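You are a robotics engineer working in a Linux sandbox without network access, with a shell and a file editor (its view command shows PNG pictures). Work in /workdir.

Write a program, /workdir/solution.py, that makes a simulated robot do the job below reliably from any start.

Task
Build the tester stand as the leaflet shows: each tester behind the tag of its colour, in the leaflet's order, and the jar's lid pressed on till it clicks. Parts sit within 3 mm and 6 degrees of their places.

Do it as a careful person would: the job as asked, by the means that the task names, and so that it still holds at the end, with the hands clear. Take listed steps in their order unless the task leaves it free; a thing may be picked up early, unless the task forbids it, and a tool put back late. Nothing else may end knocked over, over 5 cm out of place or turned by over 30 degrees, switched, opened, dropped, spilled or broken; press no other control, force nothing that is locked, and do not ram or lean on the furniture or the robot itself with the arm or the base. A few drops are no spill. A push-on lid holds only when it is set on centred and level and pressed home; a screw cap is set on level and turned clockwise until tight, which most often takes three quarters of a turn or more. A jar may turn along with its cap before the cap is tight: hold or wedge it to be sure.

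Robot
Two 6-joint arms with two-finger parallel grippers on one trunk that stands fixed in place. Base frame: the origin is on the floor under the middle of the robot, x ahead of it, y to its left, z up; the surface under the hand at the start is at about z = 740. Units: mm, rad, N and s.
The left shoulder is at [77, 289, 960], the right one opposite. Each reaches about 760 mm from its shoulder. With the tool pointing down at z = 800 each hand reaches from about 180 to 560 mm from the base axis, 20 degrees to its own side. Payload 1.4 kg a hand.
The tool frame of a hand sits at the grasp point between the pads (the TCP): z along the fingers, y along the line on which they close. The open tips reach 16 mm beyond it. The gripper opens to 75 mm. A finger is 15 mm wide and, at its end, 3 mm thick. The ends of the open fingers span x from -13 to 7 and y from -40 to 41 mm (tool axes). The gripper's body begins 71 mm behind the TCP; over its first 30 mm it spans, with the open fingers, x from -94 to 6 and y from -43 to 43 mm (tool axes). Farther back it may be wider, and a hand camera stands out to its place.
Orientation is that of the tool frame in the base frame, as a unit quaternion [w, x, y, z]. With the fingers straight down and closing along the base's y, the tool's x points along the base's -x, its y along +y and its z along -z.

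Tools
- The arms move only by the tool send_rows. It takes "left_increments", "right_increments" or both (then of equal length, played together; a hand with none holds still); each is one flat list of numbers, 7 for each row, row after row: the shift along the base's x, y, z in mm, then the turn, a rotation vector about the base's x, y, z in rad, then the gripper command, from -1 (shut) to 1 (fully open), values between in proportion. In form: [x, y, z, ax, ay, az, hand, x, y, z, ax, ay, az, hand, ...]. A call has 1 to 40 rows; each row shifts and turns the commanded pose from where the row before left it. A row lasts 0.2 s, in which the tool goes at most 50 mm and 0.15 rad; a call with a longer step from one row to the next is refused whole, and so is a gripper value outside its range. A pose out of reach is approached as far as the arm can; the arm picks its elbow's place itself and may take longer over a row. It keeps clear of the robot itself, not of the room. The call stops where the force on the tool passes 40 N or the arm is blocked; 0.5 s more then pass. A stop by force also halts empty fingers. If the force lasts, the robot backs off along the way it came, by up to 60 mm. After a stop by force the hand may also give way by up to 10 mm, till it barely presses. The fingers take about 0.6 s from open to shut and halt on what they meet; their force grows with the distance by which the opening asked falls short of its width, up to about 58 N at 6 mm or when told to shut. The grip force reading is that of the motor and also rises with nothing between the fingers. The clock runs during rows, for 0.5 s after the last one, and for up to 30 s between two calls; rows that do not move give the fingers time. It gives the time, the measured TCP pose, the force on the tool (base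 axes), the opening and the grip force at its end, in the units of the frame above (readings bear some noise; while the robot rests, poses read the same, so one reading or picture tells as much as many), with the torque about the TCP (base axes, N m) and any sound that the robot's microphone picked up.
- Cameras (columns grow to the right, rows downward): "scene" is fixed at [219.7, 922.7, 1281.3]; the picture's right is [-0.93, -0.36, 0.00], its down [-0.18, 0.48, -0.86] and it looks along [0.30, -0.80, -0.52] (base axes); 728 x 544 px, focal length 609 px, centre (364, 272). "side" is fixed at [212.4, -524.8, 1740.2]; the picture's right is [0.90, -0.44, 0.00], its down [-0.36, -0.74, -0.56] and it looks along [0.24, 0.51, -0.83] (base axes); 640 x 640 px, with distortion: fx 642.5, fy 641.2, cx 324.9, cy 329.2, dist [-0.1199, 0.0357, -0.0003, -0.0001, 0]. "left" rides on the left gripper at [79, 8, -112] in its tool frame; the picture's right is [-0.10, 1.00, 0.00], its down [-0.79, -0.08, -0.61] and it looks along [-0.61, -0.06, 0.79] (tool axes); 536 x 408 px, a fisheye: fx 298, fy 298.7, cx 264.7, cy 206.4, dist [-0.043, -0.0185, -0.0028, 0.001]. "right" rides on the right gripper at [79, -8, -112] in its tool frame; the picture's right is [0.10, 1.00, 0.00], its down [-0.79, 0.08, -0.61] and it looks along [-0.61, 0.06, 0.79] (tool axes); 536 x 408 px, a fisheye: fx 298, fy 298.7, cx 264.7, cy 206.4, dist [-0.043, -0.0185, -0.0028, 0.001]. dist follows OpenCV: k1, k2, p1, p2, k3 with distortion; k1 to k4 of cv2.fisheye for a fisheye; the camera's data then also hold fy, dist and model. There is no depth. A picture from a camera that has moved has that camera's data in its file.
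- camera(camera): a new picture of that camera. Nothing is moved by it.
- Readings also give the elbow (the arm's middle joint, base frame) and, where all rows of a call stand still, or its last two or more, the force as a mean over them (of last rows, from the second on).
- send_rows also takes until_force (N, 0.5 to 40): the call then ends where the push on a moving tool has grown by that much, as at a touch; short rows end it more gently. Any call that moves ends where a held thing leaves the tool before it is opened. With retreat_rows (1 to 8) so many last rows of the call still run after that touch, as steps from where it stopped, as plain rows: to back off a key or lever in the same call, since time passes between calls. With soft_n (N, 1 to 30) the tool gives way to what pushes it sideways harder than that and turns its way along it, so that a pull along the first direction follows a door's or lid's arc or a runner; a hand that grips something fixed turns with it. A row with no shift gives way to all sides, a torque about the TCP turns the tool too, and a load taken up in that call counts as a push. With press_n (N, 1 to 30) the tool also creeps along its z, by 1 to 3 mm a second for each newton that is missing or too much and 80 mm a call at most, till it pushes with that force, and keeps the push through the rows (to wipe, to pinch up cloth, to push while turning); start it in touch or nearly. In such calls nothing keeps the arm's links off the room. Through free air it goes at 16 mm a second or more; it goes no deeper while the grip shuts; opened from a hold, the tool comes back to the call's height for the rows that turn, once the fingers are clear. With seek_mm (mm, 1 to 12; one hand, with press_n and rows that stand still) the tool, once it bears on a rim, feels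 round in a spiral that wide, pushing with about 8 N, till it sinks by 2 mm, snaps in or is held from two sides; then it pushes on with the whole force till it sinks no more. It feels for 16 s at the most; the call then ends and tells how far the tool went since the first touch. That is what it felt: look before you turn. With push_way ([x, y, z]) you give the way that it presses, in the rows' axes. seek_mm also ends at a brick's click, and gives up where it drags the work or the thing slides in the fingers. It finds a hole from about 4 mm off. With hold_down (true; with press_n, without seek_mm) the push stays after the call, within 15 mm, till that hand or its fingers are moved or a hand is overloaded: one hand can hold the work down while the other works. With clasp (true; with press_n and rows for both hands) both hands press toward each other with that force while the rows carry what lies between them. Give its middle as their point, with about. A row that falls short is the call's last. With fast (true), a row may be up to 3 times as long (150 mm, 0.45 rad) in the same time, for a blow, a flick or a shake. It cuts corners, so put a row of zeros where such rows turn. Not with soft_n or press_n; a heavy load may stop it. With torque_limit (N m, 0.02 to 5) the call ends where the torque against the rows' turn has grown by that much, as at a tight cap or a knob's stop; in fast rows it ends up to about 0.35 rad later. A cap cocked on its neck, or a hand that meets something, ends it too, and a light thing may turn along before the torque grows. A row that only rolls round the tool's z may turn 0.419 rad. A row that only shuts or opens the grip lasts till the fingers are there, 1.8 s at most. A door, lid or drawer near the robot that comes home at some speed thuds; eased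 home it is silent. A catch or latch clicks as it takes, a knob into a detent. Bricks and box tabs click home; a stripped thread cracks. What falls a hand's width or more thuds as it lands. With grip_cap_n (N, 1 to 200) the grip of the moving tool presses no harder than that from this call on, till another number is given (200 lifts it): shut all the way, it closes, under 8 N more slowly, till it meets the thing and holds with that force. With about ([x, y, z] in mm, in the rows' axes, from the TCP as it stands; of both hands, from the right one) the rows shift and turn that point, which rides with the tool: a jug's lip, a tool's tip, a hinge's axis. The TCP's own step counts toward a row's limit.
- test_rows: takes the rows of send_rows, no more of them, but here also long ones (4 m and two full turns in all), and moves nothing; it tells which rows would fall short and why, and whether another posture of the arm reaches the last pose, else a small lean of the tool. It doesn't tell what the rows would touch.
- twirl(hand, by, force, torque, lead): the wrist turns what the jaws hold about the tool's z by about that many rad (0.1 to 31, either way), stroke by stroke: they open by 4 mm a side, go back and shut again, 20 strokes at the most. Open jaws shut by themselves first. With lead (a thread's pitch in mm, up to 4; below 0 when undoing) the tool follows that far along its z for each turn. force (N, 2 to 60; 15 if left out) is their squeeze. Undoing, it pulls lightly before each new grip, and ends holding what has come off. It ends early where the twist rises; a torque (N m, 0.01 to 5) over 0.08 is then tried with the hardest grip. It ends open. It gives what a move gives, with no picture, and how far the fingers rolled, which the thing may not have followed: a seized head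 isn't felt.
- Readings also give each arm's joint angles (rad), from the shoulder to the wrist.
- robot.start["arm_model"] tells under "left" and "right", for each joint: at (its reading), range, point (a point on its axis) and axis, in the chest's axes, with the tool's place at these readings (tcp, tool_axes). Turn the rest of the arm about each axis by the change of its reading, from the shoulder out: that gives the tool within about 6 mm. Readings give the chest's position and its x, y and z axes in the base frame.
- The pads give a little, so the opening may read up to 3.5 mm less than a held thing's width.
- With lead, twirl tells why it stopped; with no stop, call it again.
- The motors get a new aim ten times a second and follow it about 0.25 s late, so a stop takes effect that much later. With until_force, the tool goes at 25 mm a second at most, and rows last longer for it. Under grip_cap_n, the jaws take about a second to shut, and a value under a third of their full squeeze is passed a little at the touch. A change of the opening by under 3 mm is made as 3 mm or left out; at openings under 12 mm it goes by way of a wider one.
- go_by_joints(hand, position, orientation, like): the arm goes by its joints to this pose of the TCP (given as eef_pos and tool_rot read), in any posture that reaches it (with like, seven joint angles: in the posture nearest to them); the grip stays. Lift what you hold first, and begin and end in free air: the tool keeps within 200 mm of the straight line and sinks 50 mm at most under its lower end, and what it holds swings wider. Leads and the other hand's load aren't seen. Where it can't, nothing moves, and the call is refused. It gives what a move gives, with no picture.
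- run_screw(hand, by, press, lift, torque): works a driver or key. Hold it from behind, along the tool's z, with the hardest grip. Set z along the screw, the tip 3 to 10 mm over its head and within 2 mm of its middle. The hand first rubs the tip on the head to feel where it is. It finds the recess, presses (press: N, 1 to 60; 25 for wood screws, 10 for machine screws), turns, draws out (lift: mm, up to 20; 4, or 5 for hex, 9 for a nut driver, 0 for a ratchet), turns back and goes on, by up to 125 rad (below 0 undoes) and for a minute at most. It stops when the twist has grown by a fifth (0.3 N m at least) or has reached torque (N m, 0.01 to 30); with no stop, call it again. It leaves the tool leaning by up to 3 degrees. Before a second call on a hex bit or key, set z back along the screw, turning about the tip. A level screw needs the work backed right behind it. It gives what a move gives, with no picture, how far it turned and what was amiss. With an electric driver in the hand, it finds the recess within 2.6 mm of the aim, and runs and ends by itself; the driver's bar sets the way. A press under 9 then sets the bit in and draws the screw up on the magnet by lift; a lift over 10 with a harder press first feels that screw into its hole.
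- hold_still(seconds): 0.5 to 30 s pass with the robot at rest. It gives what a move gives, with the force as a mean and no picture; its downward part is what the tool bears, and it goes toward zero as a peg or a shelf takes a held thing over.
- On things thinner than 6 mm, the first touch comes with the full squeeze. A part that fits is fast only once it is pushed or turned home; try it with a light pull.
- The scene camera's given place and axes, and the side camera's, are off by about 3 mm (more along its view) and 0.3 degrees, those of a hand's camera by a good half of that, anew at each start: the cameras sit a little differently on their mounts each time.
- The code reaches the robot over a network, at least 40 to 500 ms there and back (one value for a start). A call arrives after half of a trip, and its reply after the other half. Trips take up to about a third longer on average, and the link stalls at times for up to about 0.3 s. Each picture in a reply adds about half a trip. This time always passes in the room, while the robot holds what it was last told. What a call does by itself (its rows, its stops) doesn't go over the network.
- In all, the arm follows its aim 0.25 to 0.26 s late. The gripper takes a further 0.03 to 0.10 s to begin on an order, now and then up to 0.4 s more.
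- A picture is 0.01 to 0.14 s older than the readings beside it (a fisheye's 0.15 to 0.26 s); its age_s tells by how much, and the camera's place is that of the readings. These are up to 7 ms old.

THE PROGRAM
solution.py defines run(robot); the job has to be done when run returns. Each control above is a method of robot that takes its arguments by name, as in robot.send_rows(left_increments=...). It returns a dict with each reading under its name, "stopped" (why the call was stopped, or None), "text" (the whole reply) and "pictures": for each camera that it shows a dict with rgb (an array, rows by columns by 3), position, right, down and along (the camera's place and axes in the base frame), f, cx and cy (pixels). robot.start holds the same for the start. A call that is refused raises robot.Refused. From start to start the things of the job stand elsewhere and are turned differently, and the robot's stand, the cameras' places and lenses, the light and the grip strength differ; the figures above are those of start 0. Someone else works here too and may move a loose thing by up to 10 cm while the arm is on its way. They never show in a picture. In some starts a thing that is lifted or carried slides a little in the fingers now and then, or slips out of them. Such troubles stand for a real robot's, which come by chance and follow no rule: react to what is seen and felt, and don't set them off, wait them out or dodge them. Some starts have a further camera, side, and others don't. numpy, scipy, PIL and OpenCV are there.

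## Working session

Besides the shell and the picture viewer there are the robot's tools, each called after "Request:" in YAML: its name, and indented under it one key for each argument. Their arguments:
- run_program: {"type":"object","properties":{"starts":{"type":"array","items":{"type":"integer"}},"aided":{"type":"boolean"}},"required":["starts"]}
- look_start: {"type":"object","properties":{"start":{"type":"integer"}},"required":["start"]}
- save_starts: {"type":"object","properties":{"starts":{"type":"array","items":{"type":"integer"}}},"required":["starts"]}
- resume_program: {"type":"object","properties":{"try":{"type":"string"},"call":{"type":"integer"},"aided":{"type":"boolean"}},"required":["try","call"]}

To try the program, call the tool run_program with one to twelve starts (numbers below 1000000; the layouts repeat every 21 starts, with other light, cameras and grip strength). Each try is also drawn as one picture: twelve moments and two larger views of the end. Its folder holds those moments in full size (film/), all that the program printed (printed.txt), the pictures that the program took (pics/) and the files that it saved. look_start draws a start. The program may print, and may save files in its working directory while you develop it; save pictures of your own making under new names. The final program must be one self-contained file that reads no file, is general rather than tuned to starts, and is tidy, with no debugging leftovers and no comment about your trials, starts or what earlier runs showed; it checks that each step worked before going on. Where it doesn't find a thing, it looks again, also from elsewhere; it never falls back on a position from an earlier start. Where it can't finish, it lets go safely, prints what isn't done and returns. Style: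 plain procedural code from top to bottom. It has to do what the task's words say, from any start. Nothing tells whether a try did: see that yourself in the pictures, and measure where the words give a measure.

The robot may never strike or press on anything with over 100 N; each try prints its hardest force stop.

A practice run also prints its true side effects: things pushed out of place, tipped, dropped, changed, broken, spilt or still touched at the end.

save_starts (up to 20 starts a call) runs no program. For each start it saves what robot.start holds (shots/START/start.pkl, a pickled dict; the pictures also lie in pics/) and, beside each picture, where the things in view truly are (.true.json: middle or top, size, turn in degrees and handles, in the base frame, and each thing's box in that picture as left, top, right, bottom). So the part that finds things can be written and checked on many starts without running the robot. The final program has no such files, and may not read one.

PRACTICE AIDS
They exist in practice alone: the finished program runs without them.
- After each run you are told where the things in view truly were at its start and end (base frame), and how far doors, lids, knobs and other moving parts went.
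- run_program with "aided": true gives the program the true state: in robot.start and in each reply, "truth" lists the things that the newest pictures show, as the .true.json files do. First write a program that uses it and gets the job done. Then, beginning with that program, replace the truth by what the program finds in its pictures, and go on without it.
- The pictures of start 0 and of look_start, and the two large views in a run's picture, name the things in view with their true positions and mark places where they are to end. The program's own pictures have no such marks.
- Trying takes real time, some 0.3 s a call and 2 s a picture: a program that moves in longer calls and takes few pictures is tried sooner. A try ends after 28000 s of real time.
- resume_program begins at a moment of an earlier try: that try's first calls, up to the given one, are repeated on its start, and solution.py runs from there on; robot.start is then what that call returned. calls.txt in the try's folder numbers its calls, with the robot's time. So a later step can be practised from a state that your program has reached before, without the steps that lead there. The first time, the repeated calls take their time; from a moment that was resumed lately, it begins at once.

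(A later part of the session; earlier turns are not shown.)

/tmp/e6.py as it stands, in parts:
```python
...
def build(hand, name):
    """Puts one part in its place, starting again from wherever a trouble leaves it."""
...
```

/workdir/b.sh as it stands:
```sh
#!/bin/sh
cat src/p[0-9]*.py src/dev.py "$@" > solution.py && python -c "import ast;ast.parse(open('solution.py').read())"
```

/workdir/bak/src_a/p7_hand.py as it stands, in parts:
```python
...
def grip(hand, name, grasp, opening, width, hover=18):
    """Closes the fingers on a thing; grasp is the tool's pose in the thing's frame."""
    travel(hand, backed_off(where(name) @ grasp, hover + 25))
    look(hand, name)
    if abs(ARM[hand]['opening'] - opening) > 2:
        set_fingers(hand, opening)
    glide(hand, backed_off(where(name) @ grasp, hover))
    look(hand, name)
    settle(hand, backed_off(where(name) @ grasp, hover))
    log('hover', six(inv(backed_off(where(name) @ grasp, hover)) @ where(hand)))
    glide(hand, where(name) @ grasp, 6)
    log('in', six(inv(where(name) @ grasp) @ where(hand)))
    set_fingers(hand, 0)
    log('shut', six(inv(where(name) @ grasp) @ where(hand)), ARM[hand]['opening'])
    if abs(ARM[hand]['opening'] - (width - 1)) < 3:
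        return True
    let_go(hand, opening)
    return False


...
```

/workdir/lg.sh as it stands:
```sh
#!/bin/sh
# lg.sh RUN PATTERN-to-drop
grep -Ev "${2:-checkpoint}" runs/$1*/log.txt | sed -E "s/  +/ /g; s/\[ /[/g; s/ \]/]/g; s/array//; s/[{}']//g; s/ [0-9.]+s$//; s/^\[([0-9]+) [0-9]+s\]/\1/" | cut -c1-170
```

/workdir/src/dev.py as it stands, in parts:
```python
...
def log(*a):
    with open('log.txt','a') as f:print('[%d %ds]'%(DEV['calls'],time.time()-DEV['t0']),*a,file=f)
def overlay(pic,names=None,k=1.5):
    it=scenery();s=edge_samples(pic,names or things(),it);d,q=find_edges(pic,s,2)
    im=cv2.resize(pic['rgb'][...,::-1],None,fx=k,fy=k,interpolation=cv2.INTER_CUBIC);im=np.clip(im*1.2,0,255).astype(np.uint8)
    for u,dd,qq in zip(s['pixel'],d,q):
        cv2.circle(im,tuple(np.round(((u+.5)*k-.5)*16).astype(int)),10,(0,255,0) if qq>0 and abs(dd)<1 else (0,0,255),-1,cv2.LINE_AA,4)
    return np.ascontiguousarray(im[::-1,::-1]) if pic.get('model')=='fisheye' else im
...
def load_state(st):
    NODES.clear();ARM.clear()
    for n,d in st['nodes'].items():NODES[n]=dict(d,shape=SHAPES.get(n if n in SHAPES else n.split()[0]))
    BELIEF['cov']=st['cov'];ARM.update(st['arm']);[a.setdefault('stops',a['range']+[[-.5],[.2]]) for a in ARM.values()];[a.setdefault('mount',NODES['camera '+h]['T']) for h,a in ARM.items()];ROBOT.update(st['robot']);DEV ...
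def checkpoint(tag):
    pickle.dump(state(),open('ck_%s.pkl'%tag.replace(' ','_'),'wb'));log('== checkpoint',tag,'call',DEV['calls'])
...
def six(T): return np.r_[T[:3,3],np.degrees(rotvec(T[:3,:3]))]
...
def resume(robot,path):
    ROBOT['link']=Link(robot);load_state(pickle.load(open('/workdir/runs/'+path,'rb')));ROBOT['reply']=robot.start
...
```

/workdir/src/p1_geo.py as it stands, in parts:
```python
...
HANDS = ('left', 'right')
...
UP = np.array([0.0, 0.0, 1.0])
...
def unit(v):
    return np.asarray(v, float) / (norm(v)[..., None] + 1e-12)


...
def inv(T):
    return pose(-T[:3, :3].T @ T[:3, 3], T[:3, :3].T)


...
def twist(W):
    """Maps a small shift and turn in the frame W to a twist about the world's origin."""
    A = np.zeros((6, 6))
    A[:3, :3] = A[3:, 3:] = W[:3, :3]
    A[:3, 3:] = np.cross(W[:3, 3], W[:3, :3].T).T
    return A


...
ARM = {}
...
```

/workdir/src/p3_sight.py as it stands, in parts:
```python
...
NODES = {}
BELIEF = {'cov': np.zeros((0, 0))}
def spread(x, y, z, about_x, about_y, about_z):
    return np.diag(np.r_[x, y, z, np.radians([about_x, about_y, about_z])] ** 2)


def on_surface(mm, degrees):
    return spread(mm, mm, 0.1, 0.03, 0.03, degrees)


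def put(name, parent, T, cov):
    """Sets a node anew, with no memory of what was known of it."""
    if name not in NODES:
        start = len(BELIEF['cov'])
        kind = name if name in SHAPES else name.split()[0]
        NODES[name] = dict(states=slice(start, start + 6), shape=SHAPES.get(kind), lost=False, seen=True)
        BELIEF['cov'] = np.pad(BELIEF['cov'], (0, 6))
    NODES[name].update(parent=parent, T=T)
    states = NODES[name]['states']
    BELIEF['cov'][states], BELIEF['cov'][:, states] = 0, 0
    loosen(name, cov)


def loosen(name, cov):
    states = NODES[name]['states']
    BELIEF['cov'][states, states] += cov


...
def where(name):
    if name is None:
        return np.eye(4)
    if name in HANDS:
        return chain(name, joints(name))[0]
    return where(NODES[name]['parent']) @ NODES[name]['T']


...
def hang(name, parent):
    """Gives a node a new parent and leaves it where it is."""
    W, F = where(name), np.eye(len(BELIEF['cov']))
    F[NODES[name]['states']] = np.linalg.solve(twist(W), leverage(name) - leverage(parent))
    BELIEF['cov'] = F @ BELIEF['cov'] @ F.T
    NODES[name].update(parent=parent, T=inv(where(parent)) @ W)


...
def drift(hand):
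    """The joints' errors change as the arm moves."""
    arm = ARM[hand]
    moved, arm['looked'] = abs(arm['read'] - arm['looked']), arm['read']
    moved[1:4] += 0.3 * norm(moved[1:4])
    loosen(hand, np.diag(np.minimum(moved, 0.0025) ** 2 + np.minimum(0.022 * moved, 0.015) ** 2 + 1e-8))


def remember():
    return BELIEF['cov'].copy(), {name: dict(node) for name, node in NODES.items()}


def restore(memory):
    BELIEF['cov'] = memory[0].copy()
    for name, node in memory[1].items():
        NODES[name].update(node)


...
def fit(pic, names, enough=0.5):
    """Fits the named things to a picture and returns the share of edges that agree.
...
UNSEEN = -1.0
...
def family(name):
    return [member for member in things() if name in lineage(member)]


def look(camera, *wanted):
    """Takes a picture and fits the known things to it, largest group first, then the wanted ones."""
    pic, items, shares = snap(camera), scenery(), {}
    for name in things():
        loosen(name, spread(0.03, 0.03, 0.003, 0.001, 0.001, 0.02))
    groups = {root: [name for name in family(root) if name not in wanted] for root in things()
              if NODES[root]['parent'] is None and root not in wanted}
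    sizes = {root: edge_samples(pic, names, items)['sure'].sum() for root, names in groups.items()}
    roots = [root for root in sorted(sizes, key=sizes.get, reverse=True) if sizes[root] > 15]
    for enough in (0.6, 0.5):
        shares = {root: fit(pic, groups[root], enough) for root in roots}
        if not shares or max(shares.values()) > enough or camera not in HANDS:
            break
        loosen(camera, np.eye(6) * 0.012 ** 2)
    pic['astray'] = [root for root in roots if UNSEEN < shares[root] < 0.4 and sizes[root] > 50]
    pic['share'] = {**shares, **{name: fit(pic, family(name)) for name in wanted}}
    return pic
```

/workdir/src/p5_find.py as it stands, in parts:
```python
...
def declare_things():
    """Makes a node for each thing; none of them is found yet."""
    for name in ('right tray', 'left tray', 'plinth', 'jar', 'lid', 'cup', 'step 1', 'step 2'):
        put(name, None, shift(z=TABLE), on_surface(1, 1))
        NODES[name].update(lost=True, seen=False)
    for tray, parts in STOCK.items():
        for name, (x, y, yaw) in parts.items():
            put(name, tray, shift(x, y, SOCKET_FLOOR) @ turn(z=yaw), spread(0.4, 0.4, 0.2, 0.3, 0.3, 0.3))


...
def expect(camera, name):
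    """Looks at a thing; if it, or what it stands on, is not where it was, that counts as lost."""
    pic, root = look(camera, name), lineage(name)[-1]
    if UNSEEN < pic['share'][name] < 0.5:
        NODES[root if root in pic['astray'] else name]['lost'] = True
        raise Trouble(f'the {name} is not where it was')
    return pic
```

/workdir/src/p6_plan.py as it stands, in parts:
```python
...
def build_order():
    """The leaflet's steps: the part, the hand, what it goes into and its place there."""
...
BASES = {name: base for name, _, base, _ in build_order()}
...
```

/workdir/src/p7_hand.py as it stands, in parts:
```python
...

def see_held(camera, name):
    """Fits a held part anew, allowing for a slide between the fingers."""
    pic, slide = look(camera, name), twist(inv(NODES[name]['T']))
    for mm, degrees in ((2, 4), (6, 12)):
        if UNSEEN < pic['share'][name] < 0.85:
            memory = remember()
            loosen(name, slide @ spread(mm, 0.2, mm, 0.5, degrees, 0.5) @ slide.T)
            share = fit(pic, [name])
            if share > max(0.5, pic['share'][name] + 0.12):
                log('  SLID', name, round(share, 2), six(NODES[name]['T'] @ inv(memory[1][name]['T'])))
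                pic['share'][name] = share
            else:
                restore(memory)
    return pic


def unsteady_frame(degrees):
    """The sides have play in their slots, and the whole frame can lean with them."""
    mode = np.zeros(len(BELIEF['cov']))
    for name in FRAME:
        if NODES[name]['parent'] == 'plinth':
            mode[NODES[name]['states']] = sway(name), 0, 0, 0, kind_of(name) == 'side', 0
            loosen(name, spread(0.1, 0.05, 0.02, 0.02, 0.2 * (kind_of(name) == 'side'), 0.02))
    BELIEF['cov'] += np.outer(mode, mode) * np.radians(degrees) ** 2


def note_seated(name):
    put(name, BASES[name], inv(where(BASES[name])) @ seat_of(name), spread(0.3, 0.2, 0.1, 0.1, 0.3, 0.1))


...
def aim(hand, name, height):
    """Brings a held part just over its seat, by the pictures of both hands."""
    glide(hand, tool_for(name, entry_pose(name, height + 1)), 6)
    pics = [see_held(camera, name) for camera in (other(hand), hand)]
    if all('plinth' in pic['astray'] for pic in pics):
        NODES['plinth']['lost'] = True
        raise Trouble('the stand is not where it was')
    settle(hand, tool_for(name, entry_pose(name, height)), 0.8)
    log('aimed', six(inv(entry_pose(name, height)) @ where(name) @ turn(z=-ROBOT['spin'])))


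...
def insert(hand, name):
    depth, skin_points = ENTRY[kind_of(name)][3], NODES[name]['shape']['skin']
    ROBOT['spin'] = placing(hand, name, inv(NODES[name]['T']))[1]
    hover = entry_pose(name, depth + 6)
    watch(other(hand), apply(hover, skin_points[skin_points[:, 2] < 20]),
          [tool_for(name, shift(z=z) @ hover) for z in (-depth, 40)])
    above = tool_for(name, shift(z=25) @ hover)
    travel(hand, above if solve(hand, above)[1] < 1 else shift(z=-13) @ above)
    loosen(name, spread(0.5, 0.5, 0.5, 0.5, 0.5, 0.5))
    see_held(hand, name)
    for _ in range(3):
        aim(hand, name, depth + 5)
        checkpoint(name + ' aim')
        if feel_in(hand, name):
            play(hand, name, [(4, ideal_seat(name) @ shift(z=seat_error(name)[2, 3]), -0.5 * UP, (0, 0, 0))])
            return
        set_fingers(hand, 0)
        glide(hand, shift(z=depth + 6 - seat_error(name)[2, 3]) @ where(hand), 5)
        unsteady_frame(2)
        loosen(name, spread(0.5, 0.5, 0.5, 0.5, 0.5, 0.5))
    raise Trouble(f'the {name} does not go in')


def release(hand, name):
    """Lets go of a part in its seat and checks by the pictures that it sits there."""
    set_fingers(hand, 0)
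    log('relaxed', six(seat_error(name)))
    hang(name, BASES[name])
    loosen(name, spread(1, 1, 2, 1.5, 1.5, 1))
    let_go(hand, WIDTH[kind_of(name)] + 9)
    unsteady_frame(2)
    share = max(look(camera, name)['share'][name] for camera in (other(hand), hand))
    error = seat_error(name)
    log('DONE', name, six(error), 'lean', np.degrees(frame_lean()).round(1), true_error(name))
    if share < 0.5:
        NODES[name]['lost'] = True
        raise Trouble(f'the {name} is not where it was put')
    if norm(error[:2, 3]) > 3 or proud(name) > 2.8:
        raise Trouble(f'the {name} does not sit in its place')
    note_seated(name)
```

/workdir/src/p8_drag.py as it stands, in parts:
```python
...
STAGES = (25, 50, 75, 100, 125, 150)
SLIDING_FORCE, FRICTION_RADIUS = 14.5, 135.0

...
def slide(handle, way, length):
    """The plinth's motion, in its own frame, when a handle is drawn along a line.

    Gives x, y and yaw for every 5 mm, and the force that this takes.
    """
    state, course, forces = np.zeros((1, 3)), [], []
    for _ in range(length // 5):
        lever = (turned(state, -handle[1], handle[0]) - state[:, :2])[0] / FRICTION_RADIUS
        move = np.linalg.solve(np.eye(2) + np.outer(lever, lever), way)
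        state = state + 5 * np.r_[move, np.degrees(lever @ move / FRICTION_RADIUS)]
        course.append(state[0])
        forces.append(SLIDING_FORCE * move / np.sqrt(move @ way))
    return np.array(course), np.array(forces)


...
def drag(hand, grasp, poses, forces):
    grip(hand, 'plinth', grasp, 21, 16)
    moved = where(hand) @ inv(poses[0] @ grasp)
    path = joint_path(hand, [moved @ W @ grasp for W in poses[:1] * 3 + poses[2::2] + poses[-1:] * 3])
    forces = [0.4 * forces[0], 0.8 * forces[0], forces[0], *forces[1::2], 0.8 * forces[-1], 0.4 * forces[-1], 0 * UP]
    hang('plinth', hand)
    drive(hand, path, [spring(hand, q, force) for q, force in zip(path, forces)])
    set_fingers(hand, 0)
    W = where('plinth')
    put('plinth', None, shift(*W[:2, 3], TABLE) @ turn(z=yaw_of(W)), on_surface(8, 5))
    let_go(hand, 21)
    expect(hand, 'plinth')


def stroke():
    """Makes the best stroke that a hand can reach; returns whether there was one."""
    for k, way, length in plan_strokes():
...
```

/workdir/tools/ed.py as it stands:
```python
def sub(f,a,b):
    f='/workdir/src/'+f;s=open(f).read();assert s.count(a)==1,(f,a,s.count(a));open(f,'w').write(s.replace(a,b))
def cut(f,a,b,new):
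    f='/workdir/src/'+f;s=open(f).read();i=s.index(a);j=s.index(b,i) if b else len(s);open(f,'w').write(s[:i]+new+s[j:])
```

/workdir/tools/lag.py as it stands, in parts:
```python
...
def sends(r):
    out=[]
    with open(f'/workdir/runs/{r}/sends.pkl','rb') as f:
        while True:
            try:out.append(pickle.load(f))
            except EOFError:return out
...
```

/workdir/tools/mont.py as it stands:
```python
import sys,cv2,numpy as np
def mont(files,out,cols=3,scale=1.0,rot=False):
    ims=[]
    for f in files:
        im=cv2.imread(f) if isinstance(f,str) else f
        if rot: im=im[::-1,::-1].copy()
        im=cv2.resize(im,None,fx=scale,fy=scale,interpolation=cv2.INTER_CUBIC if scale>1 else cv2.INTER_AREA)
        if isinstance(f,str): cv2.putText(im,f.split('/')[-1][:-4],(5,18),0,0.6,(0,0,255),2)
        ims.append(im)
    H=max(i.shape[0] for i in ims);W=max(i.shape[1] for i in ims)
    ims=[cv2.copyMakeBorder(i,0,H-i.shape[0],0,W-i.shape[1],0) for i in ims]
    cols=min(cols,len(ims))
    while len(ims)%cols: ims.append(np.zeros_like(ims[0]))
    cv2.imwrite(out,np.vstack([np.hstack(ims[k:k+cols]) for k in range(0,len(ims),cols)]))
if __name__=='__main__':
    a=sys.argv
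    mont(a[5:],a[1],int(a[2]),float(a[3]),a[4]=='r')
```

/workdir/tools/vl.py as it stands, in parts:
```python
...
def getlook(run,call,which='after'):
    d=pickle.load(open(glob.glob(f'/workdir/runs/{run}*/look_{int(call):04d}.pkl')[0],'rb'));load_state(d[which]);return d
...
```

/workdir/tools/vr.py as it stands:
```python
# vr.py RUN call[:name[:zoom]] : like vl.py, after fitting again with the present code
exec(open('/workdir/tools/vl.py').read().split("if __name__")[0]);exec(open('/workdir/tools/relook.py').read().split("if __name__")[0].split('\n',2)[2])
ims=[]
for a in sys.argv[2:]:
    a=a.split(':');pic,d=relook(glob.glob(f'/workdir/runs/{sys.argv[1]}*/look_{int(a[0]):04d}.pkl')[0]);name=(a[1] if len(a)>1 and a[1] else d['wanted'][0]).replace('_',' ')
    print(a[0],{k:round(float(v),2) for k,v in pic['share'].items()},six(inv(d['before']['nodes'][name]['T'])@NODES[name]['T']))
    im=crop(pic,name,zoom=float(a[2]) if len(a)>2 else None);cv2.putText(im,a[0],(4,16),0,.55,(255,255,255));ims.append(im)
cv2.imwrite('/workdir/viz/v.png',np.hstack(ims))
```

View /workdir/viz/v.png

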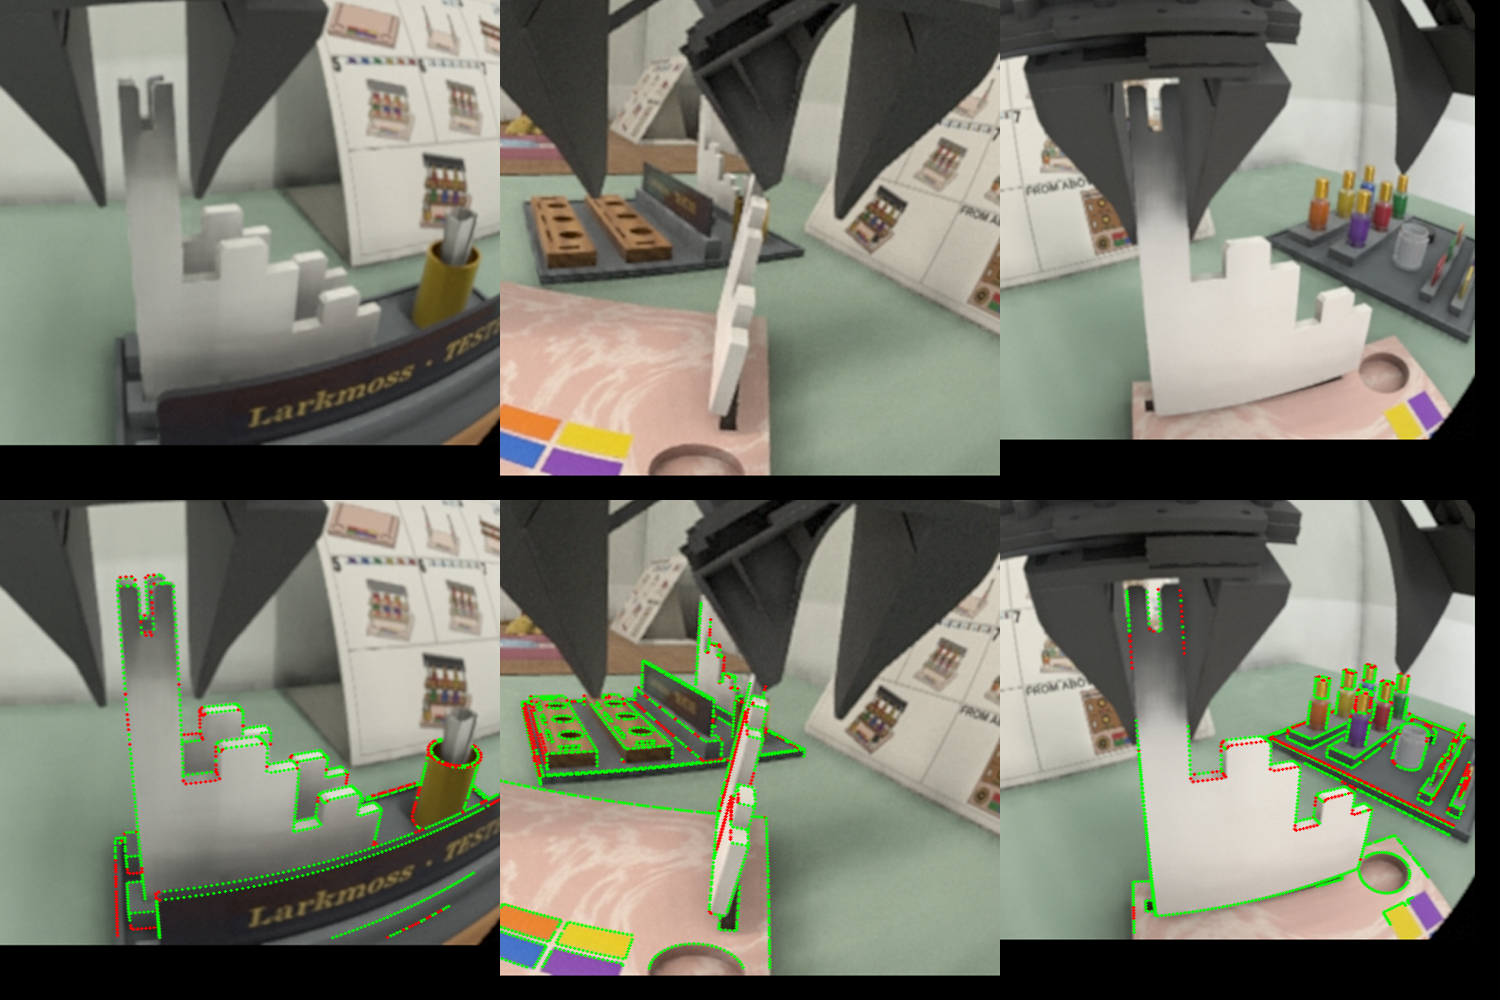

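```bash
cd /workdir && cat tools/ed.py && python - <<'E'
exec(open('/workdir/tools/ed.py').read())
sub('src/p3_sight.py','''def look(camera, *wanted):''','''def freedom(name, mm):
    """How a thing may have shifted unseen: between the fingers, in its socket or on its floor."""
    if NODES[name]['parent'] in HANDS:
        A = twist(inv(NODES[name]['T']))
        return A @ spread(mm, mm / 3, mm, mm / 2, 2 * mm, mm / 2) @ A.T
    if NODES[name]['socket']:
        return spread(mm / 3, mm / 3, mm / 3, mm, mm, mm / 3)
    return on_surface(mm, mm)


def fit_shifted(pic, name):
    """Fits a thing, giving it more freedom only where that fits clearly better."""
    memory, best = remember(), (2 * UNSEEN, None)
    for mm in (0, 2, 6):
        restore(memory)
        loosen(name, freedom(name, mm))
        share = fit(pic, family(name))
        if share > best[0] + 0.08 and (share > 0.6 or not mm):
            best = share, remember()
        if not UNSEEN < best[0] < 0.88:
            break
    restore(best[1])
    return best[0]


def look(camera, *wanted):''')
sub('src/p3_sight.py','{name: fit(pic, family(name)) for name in wanted}','{name: fit_shifted(pic, name) for name in wanted}')
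sub('src/p3_sight.py','def put(name, parent, T, cov):','def put(name, parent, T, cov, socket=False):')
sub('src/p3_sight.py',"NODES[name].update(parent=parent, T=T)\n    states","NODES[name].update(parent=parent, T=T, socket=socket)\n    states")
sub('src/p5_find.py',"spread(0.4, 0.4, 0.2, 0.3, 0.3, 0.3))","spread(0.4, 0.4, 0.2, 0.3, 0.3, 0.3), True)")
sub('src/p7_hand.py',"spread(0.3, 0.2, 0.1, 0.1, 0.3, 0.1))","spread(0.3, 0.2, 0.1, 0.1, 0.3, 0.1), True)")
cut('src/p7_hand.py','def see_held(','def unsteady_frame','')
sub('src/p7_hand.py','see_held(camera, name) for','look(camera, name) for')
sub('src/p7_hand.py','    see_held(hand, name)\n','    look(hand, name)\n')
sub('src/p7_hand.py',"    hang(name, BASES[name])\n","    hang(name, BASES[name])\n    NODES[name]['socket'] = True\n")
sub('src/p8_drag.py',"SLIDING_FORCE, FRICTION_RADIUS = 14.5, 135.0","FRICTION = dict(force=15.5, radius=135.0)")
sub('src/p8_drag.py',"[0] / FRICTION_RADIUS","[0] / FRICTION['radius']")
sub('src/p8_drag.py',"move / FRICTION_RADIUS)","move / FRICTION['radius'])")
sub('src/p8_drag.py',"SLIDING_FORCE * move","FRICTION['force'] * move")
sub('src/p8_drag.py','''    expect(hand, 'plinth')
''','''    expect(hand, 'plinth')
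    start, goal, end = ((W @ grasp)[:3, 3] for W in (poses[0], poses[-1], where('plinth')))
    FRICTION['force'] = np.clip(FRICTION['force'] + 0.1 * (goal - end) @ unit(goal - start), 11, 22)
    log('friction', FRICTION['force'])
''')
sub('src/dev.py',"NODES[n]=dict(d,shape=","NODES[n]=dict(dict(socket=d['parent'] is not None and n.split()[0] not in('step','cup','jar','lid')),**d,shape=")
E
grep -n "def load_state" -A4 src/dev.py | cut -c1-220; cat dev/r2.py; cat > dev/r2.py <<'E'
def run(robot):
    resume(robot,'017_start10/ck_step_2.pkl')
    try:
        for name,hand,_,_ in build_order()[4:-1]:
            build(hand,name);checkpoint(name)
    except Trouble as e:log('GAVE UP',e)
E
./b.sh dev/r2.py; python tools/vr.py 017 309 327 328
```

```text
def sub(f,a,b):
    f='/workdir/src/'+f;s=open(f).read();assert s.count(a)==1,(f,a,s.count(a));open(f,'w').write(s.replace(a,b))
def cut(f,a,b,new):
    f='/workdir/src/'+f;s=open(f).read();i=s.index(a);j=s.index(b,i) if b else len(s);open(f,'w').write(s[:i]+new+s[j:])
26:def load_state(st):
27-    NODES.clear();ARM.clear()
28-    for n,d in st['nodes'].items():NODES[n]=dict(d,shape=SHAPES.get(n if n in SHAPES else n.split()[0]))
29-    BELIEF['cov']=st['cov'];ARM.update(st['arm']);[a.setdefault('stops',a['range']+[[-.5],[.2]]) for a in ARM.values()];[a.setdefault('mount',NODES['camera '+h]['T']) for h,a in ARM.items()];ROBOT.update(st['robot']);
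30-def checkpoint(tag):
def run(robot):
    resume(robot,'013_start9/ck_step_2.pkl')
    for n in FRAME[:4]:note_seated(n)
    for name,hand,_,_ in build_order()[4:11]:
        pick(hand,name);insert(hand,name);checkpoint(name)
309 {'left tray': 0.85, 'side 1': 0.68} [-0.02 -0.01  0.01 -0.01 -0.01  0.02]
327 {'plinth': 0.97, 'left tray': 0.93, 'side 1': 0.52} [-1.14  0.27  0.25  0.1   0.48  0.74]
328 {'right tray': 0.9, 'plinth': 0.75, 'left tray': 0.96, 'side 1': 0.7} [-0.59  0.32  0.27  0.13  0.17  0.13]Traceback (most recent call last):
  File "<stdin>", line 2, in <module>
  File "<string>", line 2, in sub
FileNotFoundError: [Errno 2] No such file or directory: '/workdir/src/src/p3_sight.py'
```

```bash
cd /workdir && python - <<'E'
exec(open('/workdir/tools/ed.py').read())
sub('p3_sight.py','''def look(camera, *wanted):''','''def freedom(name, mm):
    """How a thing may have shifted unseen: between the fingers, in its socket or on its floor."""
    if NODES[name]['parent'] in HANDS:
        A = twist(inv(NODES[name]['T']))
        return A @ spread(mm, mm / 3, mm, mm / 2, 2 * mm, mm / 2) @ A.T
    if NODES[name]['socket']:
        return spread(mm / 3, mm / 3, mm / 3, mm, mm, mm / 3)
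    return on_surface(mm, mm)


def fit_shifted(pic, name):
    """Fits a thing, giving it more freedom only where that fits clearly better."""
    memory, best = remember(), (2 * UNSEEN, None)
    for mm in (0, 2, 6):
        restore(memory)
        loosen(name, freedom(name, mm))
        share = fit(pic, family(name))
        if share > best[0] + 0.08 and (share > 0.6 or not mm):
            best = share, remember()
        if not UNSEEN < best[0] < 0.88:
            break
    restore(best[1])
    return best[0]


def look(camera, *wanted):''')
sub('p3_sight.py','{name: fit(pic, family(name)) for name in wanted}','{name: fit_shifted(pic, name) for name in wanted}')
sub('p3_sight.py','def put(name, parent, T, cov):','def put(name, parent, T, cov, socket=False):')
sub('p3_sight.py',"NODES[name].update(parent=parent, T=T)\n    states","NODES[name].update(parent=parent, T=T, socket=socket)\n    states")
sub('p5_find.py',"spread(0.4, 0.4, 0.2, 0.3, 0.3, 0.3))","spread(0.4, 0.4, 0.2, 0.3, 0.3, 0.3), True)")
sub('p7_hand.py',"spread(0.3, 0.2, 0.1, 0.1, 0.3, 0.1))","spread(0.3, 0.2, 0.1, 0.1, 0.3, 0.1), True)")
cut('p7_hand.py','def see_held(','def unsteady_frame','')
sub('p7_hand.py','see_held(camera, name) for','look(camera, name) for')
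sub('p7_hand.py','    see_held(hand, name)\n','    look(hand, name)\n')
sub('p7_hand.py',"    hang(name, BASES[name])\n","    hang(name, BASES[name])\n    NODES[name]['socket'] = True\n")
sub('p8_drag.py',"SLIDING_FORCE, FRICTION_RADIUS = 14.5, 135.0","FRICTION = dict(force=15.5, radius=135.0)")
sub('p8_drag.py',"[0] / FRICTION_RADIUS","[0] / FRICTION['radius']")
sub('p8_drag.py',"move / FRICTION_RADIUS)","move / FRICTION['radius'])")
sub('p8_drag.py',"SLIDING_FORCE * move","FRICTION['force'] * move")
sub('p8_drag.py','''    expect(hand, 'plinth')
''','''    expect(hand, 'plinth')
    start, goal, end = ((W @ grasp)[:3, 3] for W in (poses[0], poses[-1], where('plinth')))
    FRICTION['force'] = np.clip(FRICTION['force'] + 0.1 * (goal - end) @ unit(goal - start), 11, 22)
    log('friction', FRICTION['force'])
''')
sub('dev.py',"NODES[n]=dict(d,shape=","NODES[n]=dict({'socket':d['parent'] is not None and n.split()[0] not in('step','cup','jar','lid'),**d},shape=")
E
./b.sh dev/r2.py; python tools/vr.py 017 309 327 328
```

```text
309 {'left tray': 0.85, 'side 1': 0.96} [ 0.01 -0.09  0.08  0.03  3.41 -0.05]
327 {'plinth': 0.97, 'left tray': 0.93, 'side 1': 0.83} [-4.85  2.78 -1.24  1.44  3.35  2.22]
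328 {'right tray': 0.9, 'plinth': 0.75, 'left tray': 0.96, 'side 1': 0.93} [-4.86  1.21  1.09  0.49  2.86  2.07]
```

Request:
resume_program:
  try: "017_start10"
  call: 423
  aided: true

```text
start 10: the program ran to its end; ended at 723 s after 16 calls; force stops 0; side effects: none; picture: runs/018_start10/film.png
truly, at the start (base frame, mm): pink stone plinth middle [485.0, 118.0, 750.0], turned -2.0 degrees; stepped side middle [621.0, 481.0, 825.0], turned 2.0 degrees; stepped side middle [664.0, 483.0, 825.0], turned 2.0 degrees; wooden step middle [441.0, 419.0, 754.0], turned -88.0 degrees; wooden step middle [516.0, 422.0, 754.0], turned -88.0 degrees; name board middle [578.0, 425.0, 778.0], turned -88.0 degrees; red scent tag middle [469.0, -136.0, 763.0], turned -91.0 degrees; red tester middle [582.0, -208.0, 784.0], turned -91.0 degrees; orange scent tag middle [467.0, -276.0, 763.0], turned -91.0 degrees; orange tester middle [643.0, -139.0, 784.0], turned -91.0 degrees; yellow scent tag middle [429.0, -135.0, 763.0], turned -91.0 degrees; yellow tester middle [642.0, -209.0, 784.0], turned -91.0 degrees; green scent tag middle [468.0, -206.0, 763.0], turned -91.0 degrees; green tester middle [581.0, -278.0, 784.0], turned -91.0 degrees; blue scent tag middle [427.0, -275.0, 763.0], turned -91.0 degrees; blue tester middle [641.0, -279.0, 784.0], turned -91.0 degrees
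truly, at the end (base frame, mm): pink stone plinth middle [415.0, 127.0, 750.0], turned -28.0 degrees; stepped side middle [513.0, 107.0, 825.0], turned -28.0 degrees; stepped side middle [345.0, 197.0, 825.0], turned -28.0 degrees; wooden step middle [436.0, 166.0, 832.0], turned -28.0 degrees; wooden step middle [412.0, 121.0, 798.0], turned -28.0 degrees; name board middle [580.0, 424.0, 778.0], turned -88.0 degrees; red scent tag middle [469.0, -136.0, 763.0], turned -91.0 degrees; red tester middle [582.0, -208.0, 784.0], turned -91.0 degrees; orange scent tag middle [467.0, -276.0, 763.0], turned -91.0 degrees; orange tester middle [643.0, -139.0, 784.0], turned -91.0 degrees; yellow scent tag middle [429.0, -135.0, 763.0], turned -91.0 degrees; yellow tester middle [642.0, -209.0, 784.0], turned -91.0 degrees; green scent tag middle [468.0, -206.0, 763.0], turned -91.0 degrees; green tester middle [581.0, -278.0, 784.0], turned -91.0 degrees; blue scent tag middle [427.0, -275.0, 763.0], turned -91.0 degrees; blue tester middle [641.0, -279.0, 784.0], turned -91.0 degrees
```

```bash
cd /workdir; ./lg.sh 018
```

```text
423 PICK board [-1.27 3.83 9.66] [0. 0. 42.] 4.0
428 look left left tray: 0.54, plinth: 0.67, board: 0.98
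432 look left left tray: 0.44, plinth: 0.43, board: 0.04
432 TROUBLE the board is not where it was
433 look scene plinth: 0.88, left tray: 0.91, right tray: 0.95
433 guess board [584. 421. -88.] 0.75 99 115
433 guess board [605. 476. -103.] 0.37 164 180
433 guess board [610. 448. 86.] 0.51 117 148
433 guess board [613. 489. 85.] 0.26 151 174
433 guess board [610. 447. -92.] 0.47 116 148
433 guess board [613. 497. -95.] 0.23 159 180
433 guess board [613. 415. -115.] 0.22 144 166
434 look side right tray: 0.76, plinth: 0.76, left tray: 0.88
434 guess board [605. 407. -88.] 0.71 34 59
434 guess board [525. 462. 4.] 0.68 72 101
434 guess board [525. 466. -171.] 0.61 63 92
434 guess board [549. 515. -95.] 0.34 122 125
434 guess board [572. 535. -106.] 0.63 55 116
434 guess board [606. 378. -92.] 0.54 48 69
434 guess board [525. 461. -178.] 0.71 74 102
434 watch left -0.17 [587.47 385.06 851.98 -90.92 124.26 24.36]
437 look left left tray: 0.42
437 guess board [605. 420. -89.] 0.44 174 190
437 guess board [667. 442. -89.] 0.59 134 225
437 guess board [678. 379. -90.] 0.16 150 261
437 guess board [686. 433. 88.] 0.66 140 207
437 guess board [680. 383. 90.] 0.57 184 245
437 guess board [675. 516. -80.] 0.46 136 160
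437 guess board [677. 517. 100.] 0.48 133 157
437 watch left 0.07 [510.49 345.29 854.46 78.15 162.15 0.]
439 look left left tray: 0.72, plinth: 0.66, right tray: 0.57
439 guess board [597. 417. -89.] 0.97 107 203
439 guess board [597. 471. -89.] 0.96 107 149
439 PICK board [-50.2 -42.54 -50.] [0. 0. 42.] 8.0
439 TROUBLE a pose is out of reach
439 PICK board [-50.2 -42.54 -50.] [0. 0. 42.] 8.0
439 TROUBLE a pose is out of reach
439 PICK board [-50.2 -42.54 -50.] [0. 0. 42.] 8.0
439 TROUBLE a pose is out of reach
439 PICK board [-50.2 -42.54 -50.] [0. 0. 42.] 8.0
439 TROUBLE a pose is out of reach
439 PICK board [-50.2 -42.54 -50.] [0. 0. 42.] 8.0
439 TROUBLE a pose is out of reach
439 GAVE UP a pose is out of reach
```

```bash
cd /workdir && S=520 python tools/vl.py 018 428:board:400 432:board:400 439:left_tray:500; python - <<'E'
exec(open('/workdir/tools/lib.py').read())
f=open('/workdir/runs/018_start10/sends.pkl','rb')
while 1:
    try:d=pickle.load(f)
    except EOFError:break
    print(d['call'],d['by'],len(d['cmd']),d['cmd'][-1],d['q1'],np.array(d['force']))
for c in (428,432):
    d=pickle.load(open(f'/workdir/runs/018_start10/look_{c:04d}.pkl','rb'))
    for w in('before','after'):print(c,w,np.degrees(d[w]['nodes']['left']['T']),six(d[w]['nodes']['left tray']['T']))
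E
```

```text
424 travel 16 [-0.18  1.32  0.27  1.61  1.5  -1.74] [-0.18  1.33  0.34  1.52  1.51 -1.74] [ 2.1  0.8 -1. ]
429 grip 3 [-0.18  1.34  0.34  1.53  1.51 -1.74] [-0.18  1.33  0.31  1.52  1.51 -1.74] [-0.7  0.   0.5]
430 glide 5 [-0.17  1.34  0.46  1.51  1.51 -1.71] [-0.18  1.32  0.49  1.49  1.51 -1.72] [ 0.  -0.3  0. ]
435 travel 34 [-0.09  1.08  0.8   1.2   2.07  1.13] [-0.1   1.11  0.79  1.21  2.07  1.12] [ 1.5  0.1 -0.3]
436 watch 3 [-0.09  1.1   0.78  1.22  2.07  1.12] [-0.1   1.11  0.78  1.25  2.08  1.12] [-0.7 -0.6  0.8]
438 travel 27 [-0.03  0.94  1.04  1.34  1.58 -0.94] [-0.04  0.96  1.04  1.32  1.59 -0.93] [ 4.6  1.1 -1.2]
428 before [ 0.82 -1.02  1.03 -3.47 -0.97  0.86] [590.33 416.3  740.14   0.04  -0.02 -88.23]
428 after [ 0.81 -3.53 -1.22 -5.97 -0.79  0.59] [590.16 416.39 740.14   0.04  -0.02 -88.24]
432 before [ 0.81 -3.53 -1.22 -5.97 -0.79  0.59] [590.16 416.39 740.14   0.04  -0.02 -88.24]
432 after [ 0.81 -3.53 -1.22 -5.97 -0.79  0.59] [590.16 416.39 740.14   0.04  -0.02 -88.24]
```

View /workdir/viz/v.png

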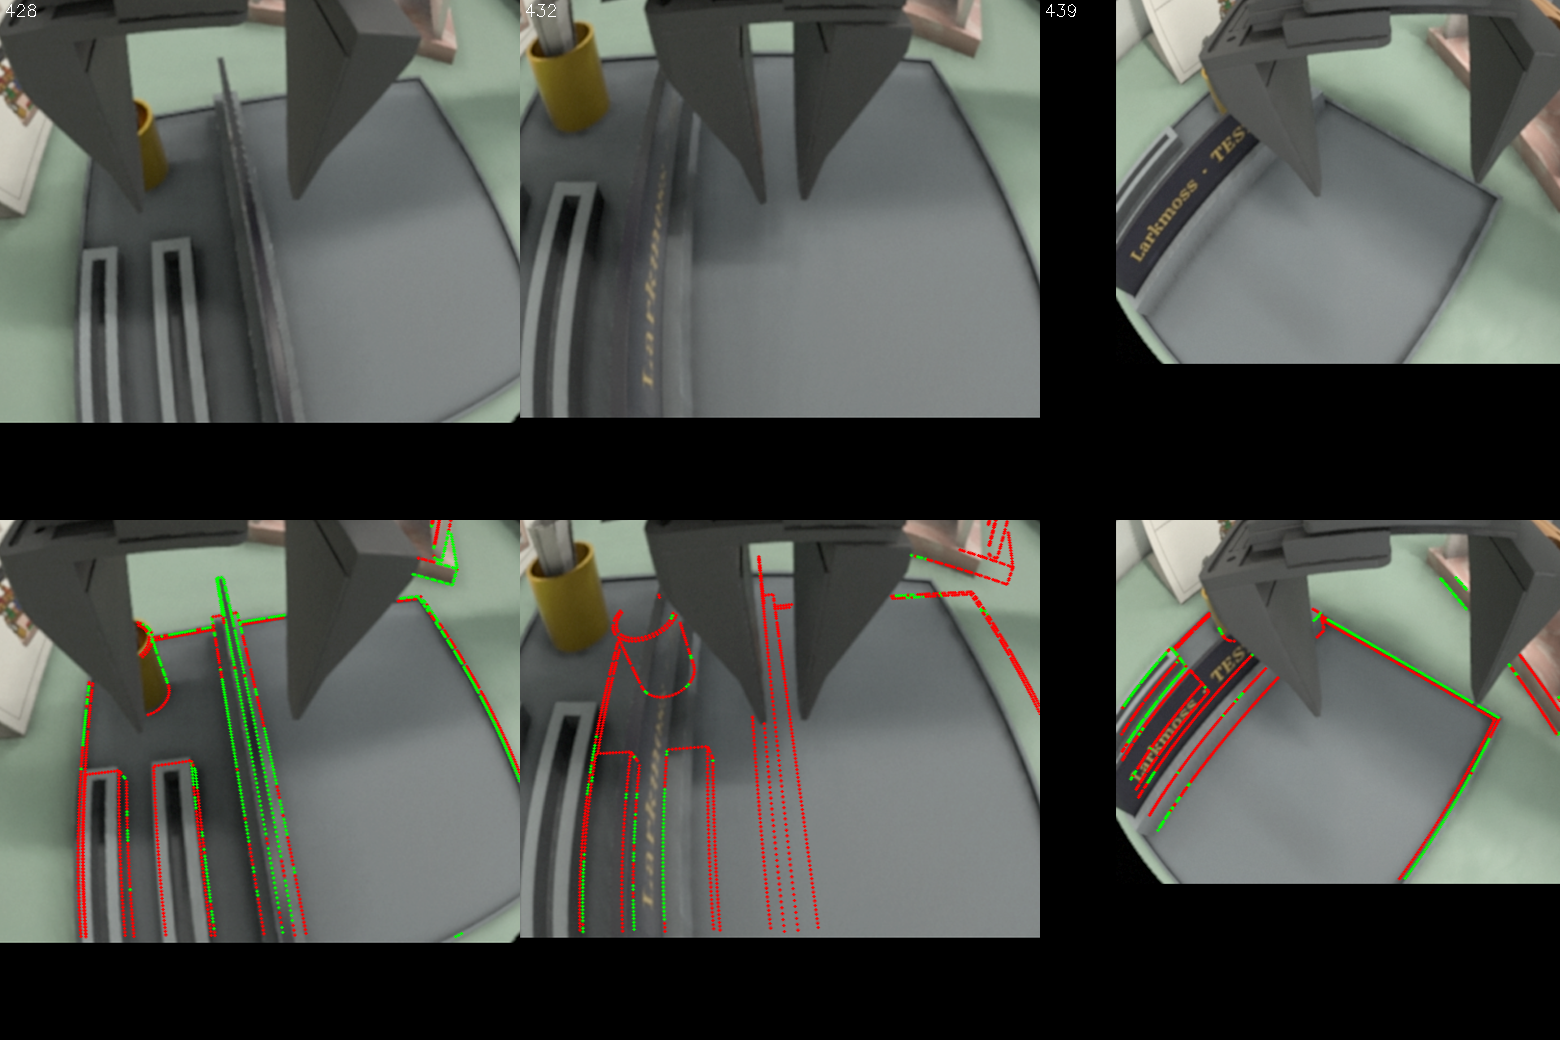

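```bash
cd /workdir && ls runs/018_start10/pics | head -30; tail -20 runs/018_start10/calls.txt | cut -c1-200; python - <<'E'
import json,glob
for f in sorted(glob.glob('/workdir/runs/018_start10/pics/*left.json')):
    d=json.load(open(f));print(f[-16:],{k:d[k] for k in d if k in('position','along','age_s')})
exec(open('/workdir/tools/lib.py').read())
for c in (437,439):
    d=pickle.load(open(f'/workdir/runs/018_start10/look_{c:04d}.pkl','rb'))
    for w in('before','after'):print(c,w,np.degrees(d[w]['nodes']['left']['T']),six(d[w]['nodes']['left tray']['T']))
E
```

```text
468_left.json
468_left.png
471_left.json
471_left.png
472_left.json
472_left.png
473_left.json
473_left.png
474_left.json
474_left.png
477_left.json
477_left.png
478_left.json
478_left.png
479_scene.json
479_scene.png
480_side.json
480_side.png
483_left.json
483_left.png
485_left.json
485_left.png
420 679.9 s send_rows
421 681.9 s send_rows
422 682.0 s camera
423 682.7 s camera
424 687.2 s send_rows
425 687.4 s camera
426 687.5 s camera
427 687.7 s camera
428 687.9 s camera
429 690.3 s send_rows
430 692.0 s send_rows
431 692.1 s camera
432 692.3 s camera
433 693.5 s camera
434 696.8 s camera
435 707.3 s send_rows
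436 709.0 s send_rows
437 709.1 s camera
438 723.0 s send_rows
439 723.1 s camera
cs/468_left.json {'position': [346.8, 228.4, 987.1], 'along': [0.6302, -0.4125, -0.6578], 'age_s': 0.16}
cs/471_left.json {'position': [576.5, 512.9, 917.5], 'along': [-0.088, -0.6647, -0.7419], 'age_s': 0.188}
cs/472_left.json {'position': [575.5, 513.0, 912.3], 'along': [-0.0984, -0.6672, -0.7383], 'age_s': 0.168}
cs/473_left.json {'position': [575.0, 512.6, 907.6], 'along': [-0.1043, -0.6681, -0.7368], 'age_s': 0.171}
cs/474_left.json {'position': [575.3, 512.8, 909.8], 'along': [-0.1011, -0.6677, -0.7375], 'age_s': 0.185}
cs/477_left.json {'position': [563.1, 508.7, 889.1], 'along': [-0.1426, -0.6771, -0.7219], 'age_s': 0.186}
cs/478_left.json {'position': [563.1, 508.8, 889.2], 'along': [-0.1427, -0.6771, -0.7219], 'age_s': 0.166}
cs/483_left.json {'position': [511.7, 276.2, 886.3], 'along': [0.2432, 0.8683, -0.4323], 'age_s': 0.18}
cs/485_left.json {'position': [450.9, 419.0, 952.4], 'along': [0.1864, -0.5007, -0.8454], 'age_s': 0.19}
437 before [ 0.82 -3.5  -1.26 -5.96 -0.79  0.59] [590.17 416.32 740.15   0.04  -0.02 -88.29]
437 after [ 0.82 -3.5  -1.26 -5.96 -0.79  0.59] [590.17 416.32 740.15   0.04  -0.02 -88.29]
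439 before [ 0.82 -3.5  -1.26 -5.96 -0.79  0.59] [590.17 416.32 740.15   0.04  -0.02 -88.29]
439 after [ 1.15 -2.81  4.15 -5.36  0.37  2.22] [590.18 416.42 740.14   0.04  -0.02 -88.23]
```

```bash
cd /workdir && cat > tools/t19.py <<'E'
exec(open('/workdir/tools/vl.py').read().split("if __name__")[0])
d=getlook('018',428,'after');rd=ARM['left']['read'].copy();d=getlook('018',428,'before');ARM['left']['read']=rd;pic=dict(d['pic'])
a=overlay(pic,k=1.4)
drift('left');print(np.degrees(np.sqrt(np.diag(BELIEF['cov']))[NODES['left']['states']]))
m=remember()
for k in range(6):
    restore(m);print(fit(pic,family('left tray'),0.3),np.degrees(NODES['left']['T']))
b=overlay(pic,k=1.4)
cv2.imwrite('/workdir/viz/v.png',np.hstack([a,b]))
E
python tools/t19.py
```

```text
[0.68 0.89 0.92 0.9  0.18 0.9 ]
0.4140126593664413 [ 0.95 -1.83 -0.23 -5.25 -0.99  0.83]
0.44551016976969254 [ 0.74 -1.83 -0.27 -5.31 -0.99  0.78]
0.3900801142743429 [ 1.07 -2.08 -0.6  -5.78 -1.    0.94]
0.4341536202324928 [ 0.93 -1.83 -0.23 -5.26 -0.99  0.84]
0.5379236988927972 [ 0.65 -3.23 -1.24 -5.98 -1.02  1.56]
0.39916216468663307 [ 0.97 -1.84 -0.22 -5.23 -0.99  0.82]
```

View /workdir/viz/v.png

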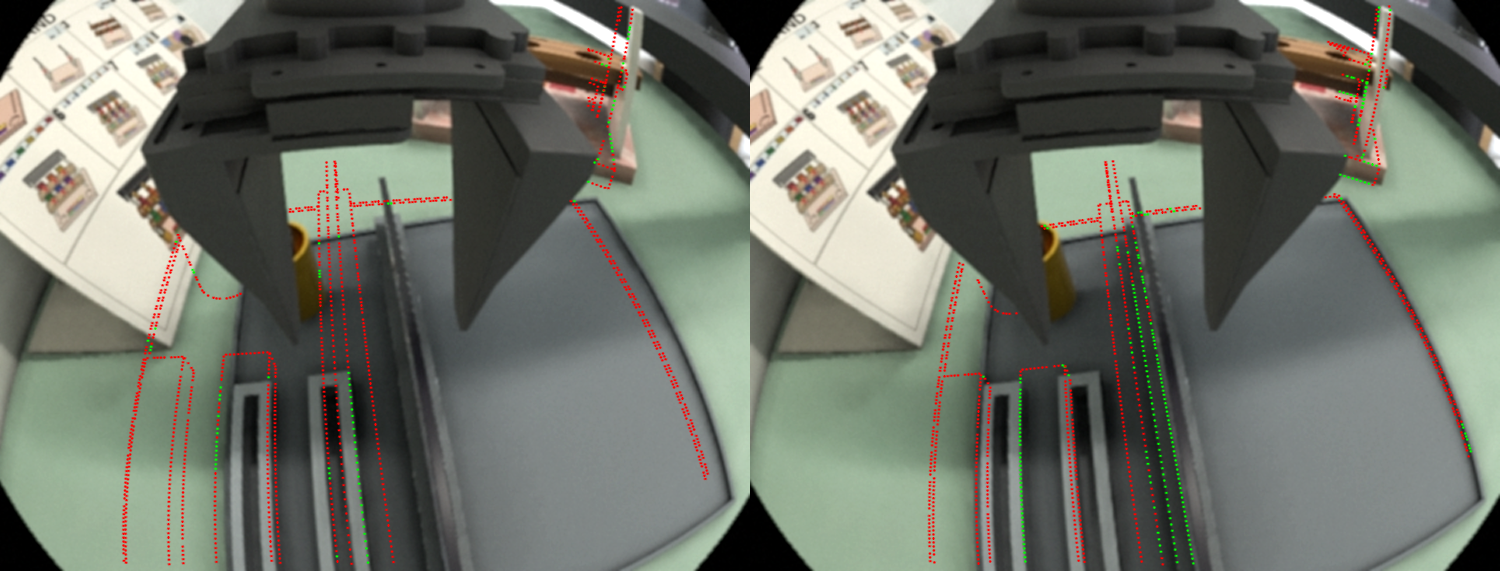

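```bash
cd /workdir && python - <<'E'
import cv2,numpy as np
ims=[cv2.imread(f'runs/018_start10/pics/{k}_left.png')[::-1,::-1][60:330,130:400] for k in (471,472,473,474,477,478)]
cv2.imwrite('viz/v.png',np.hstack(ims))
E
```

```text
(no output)
```

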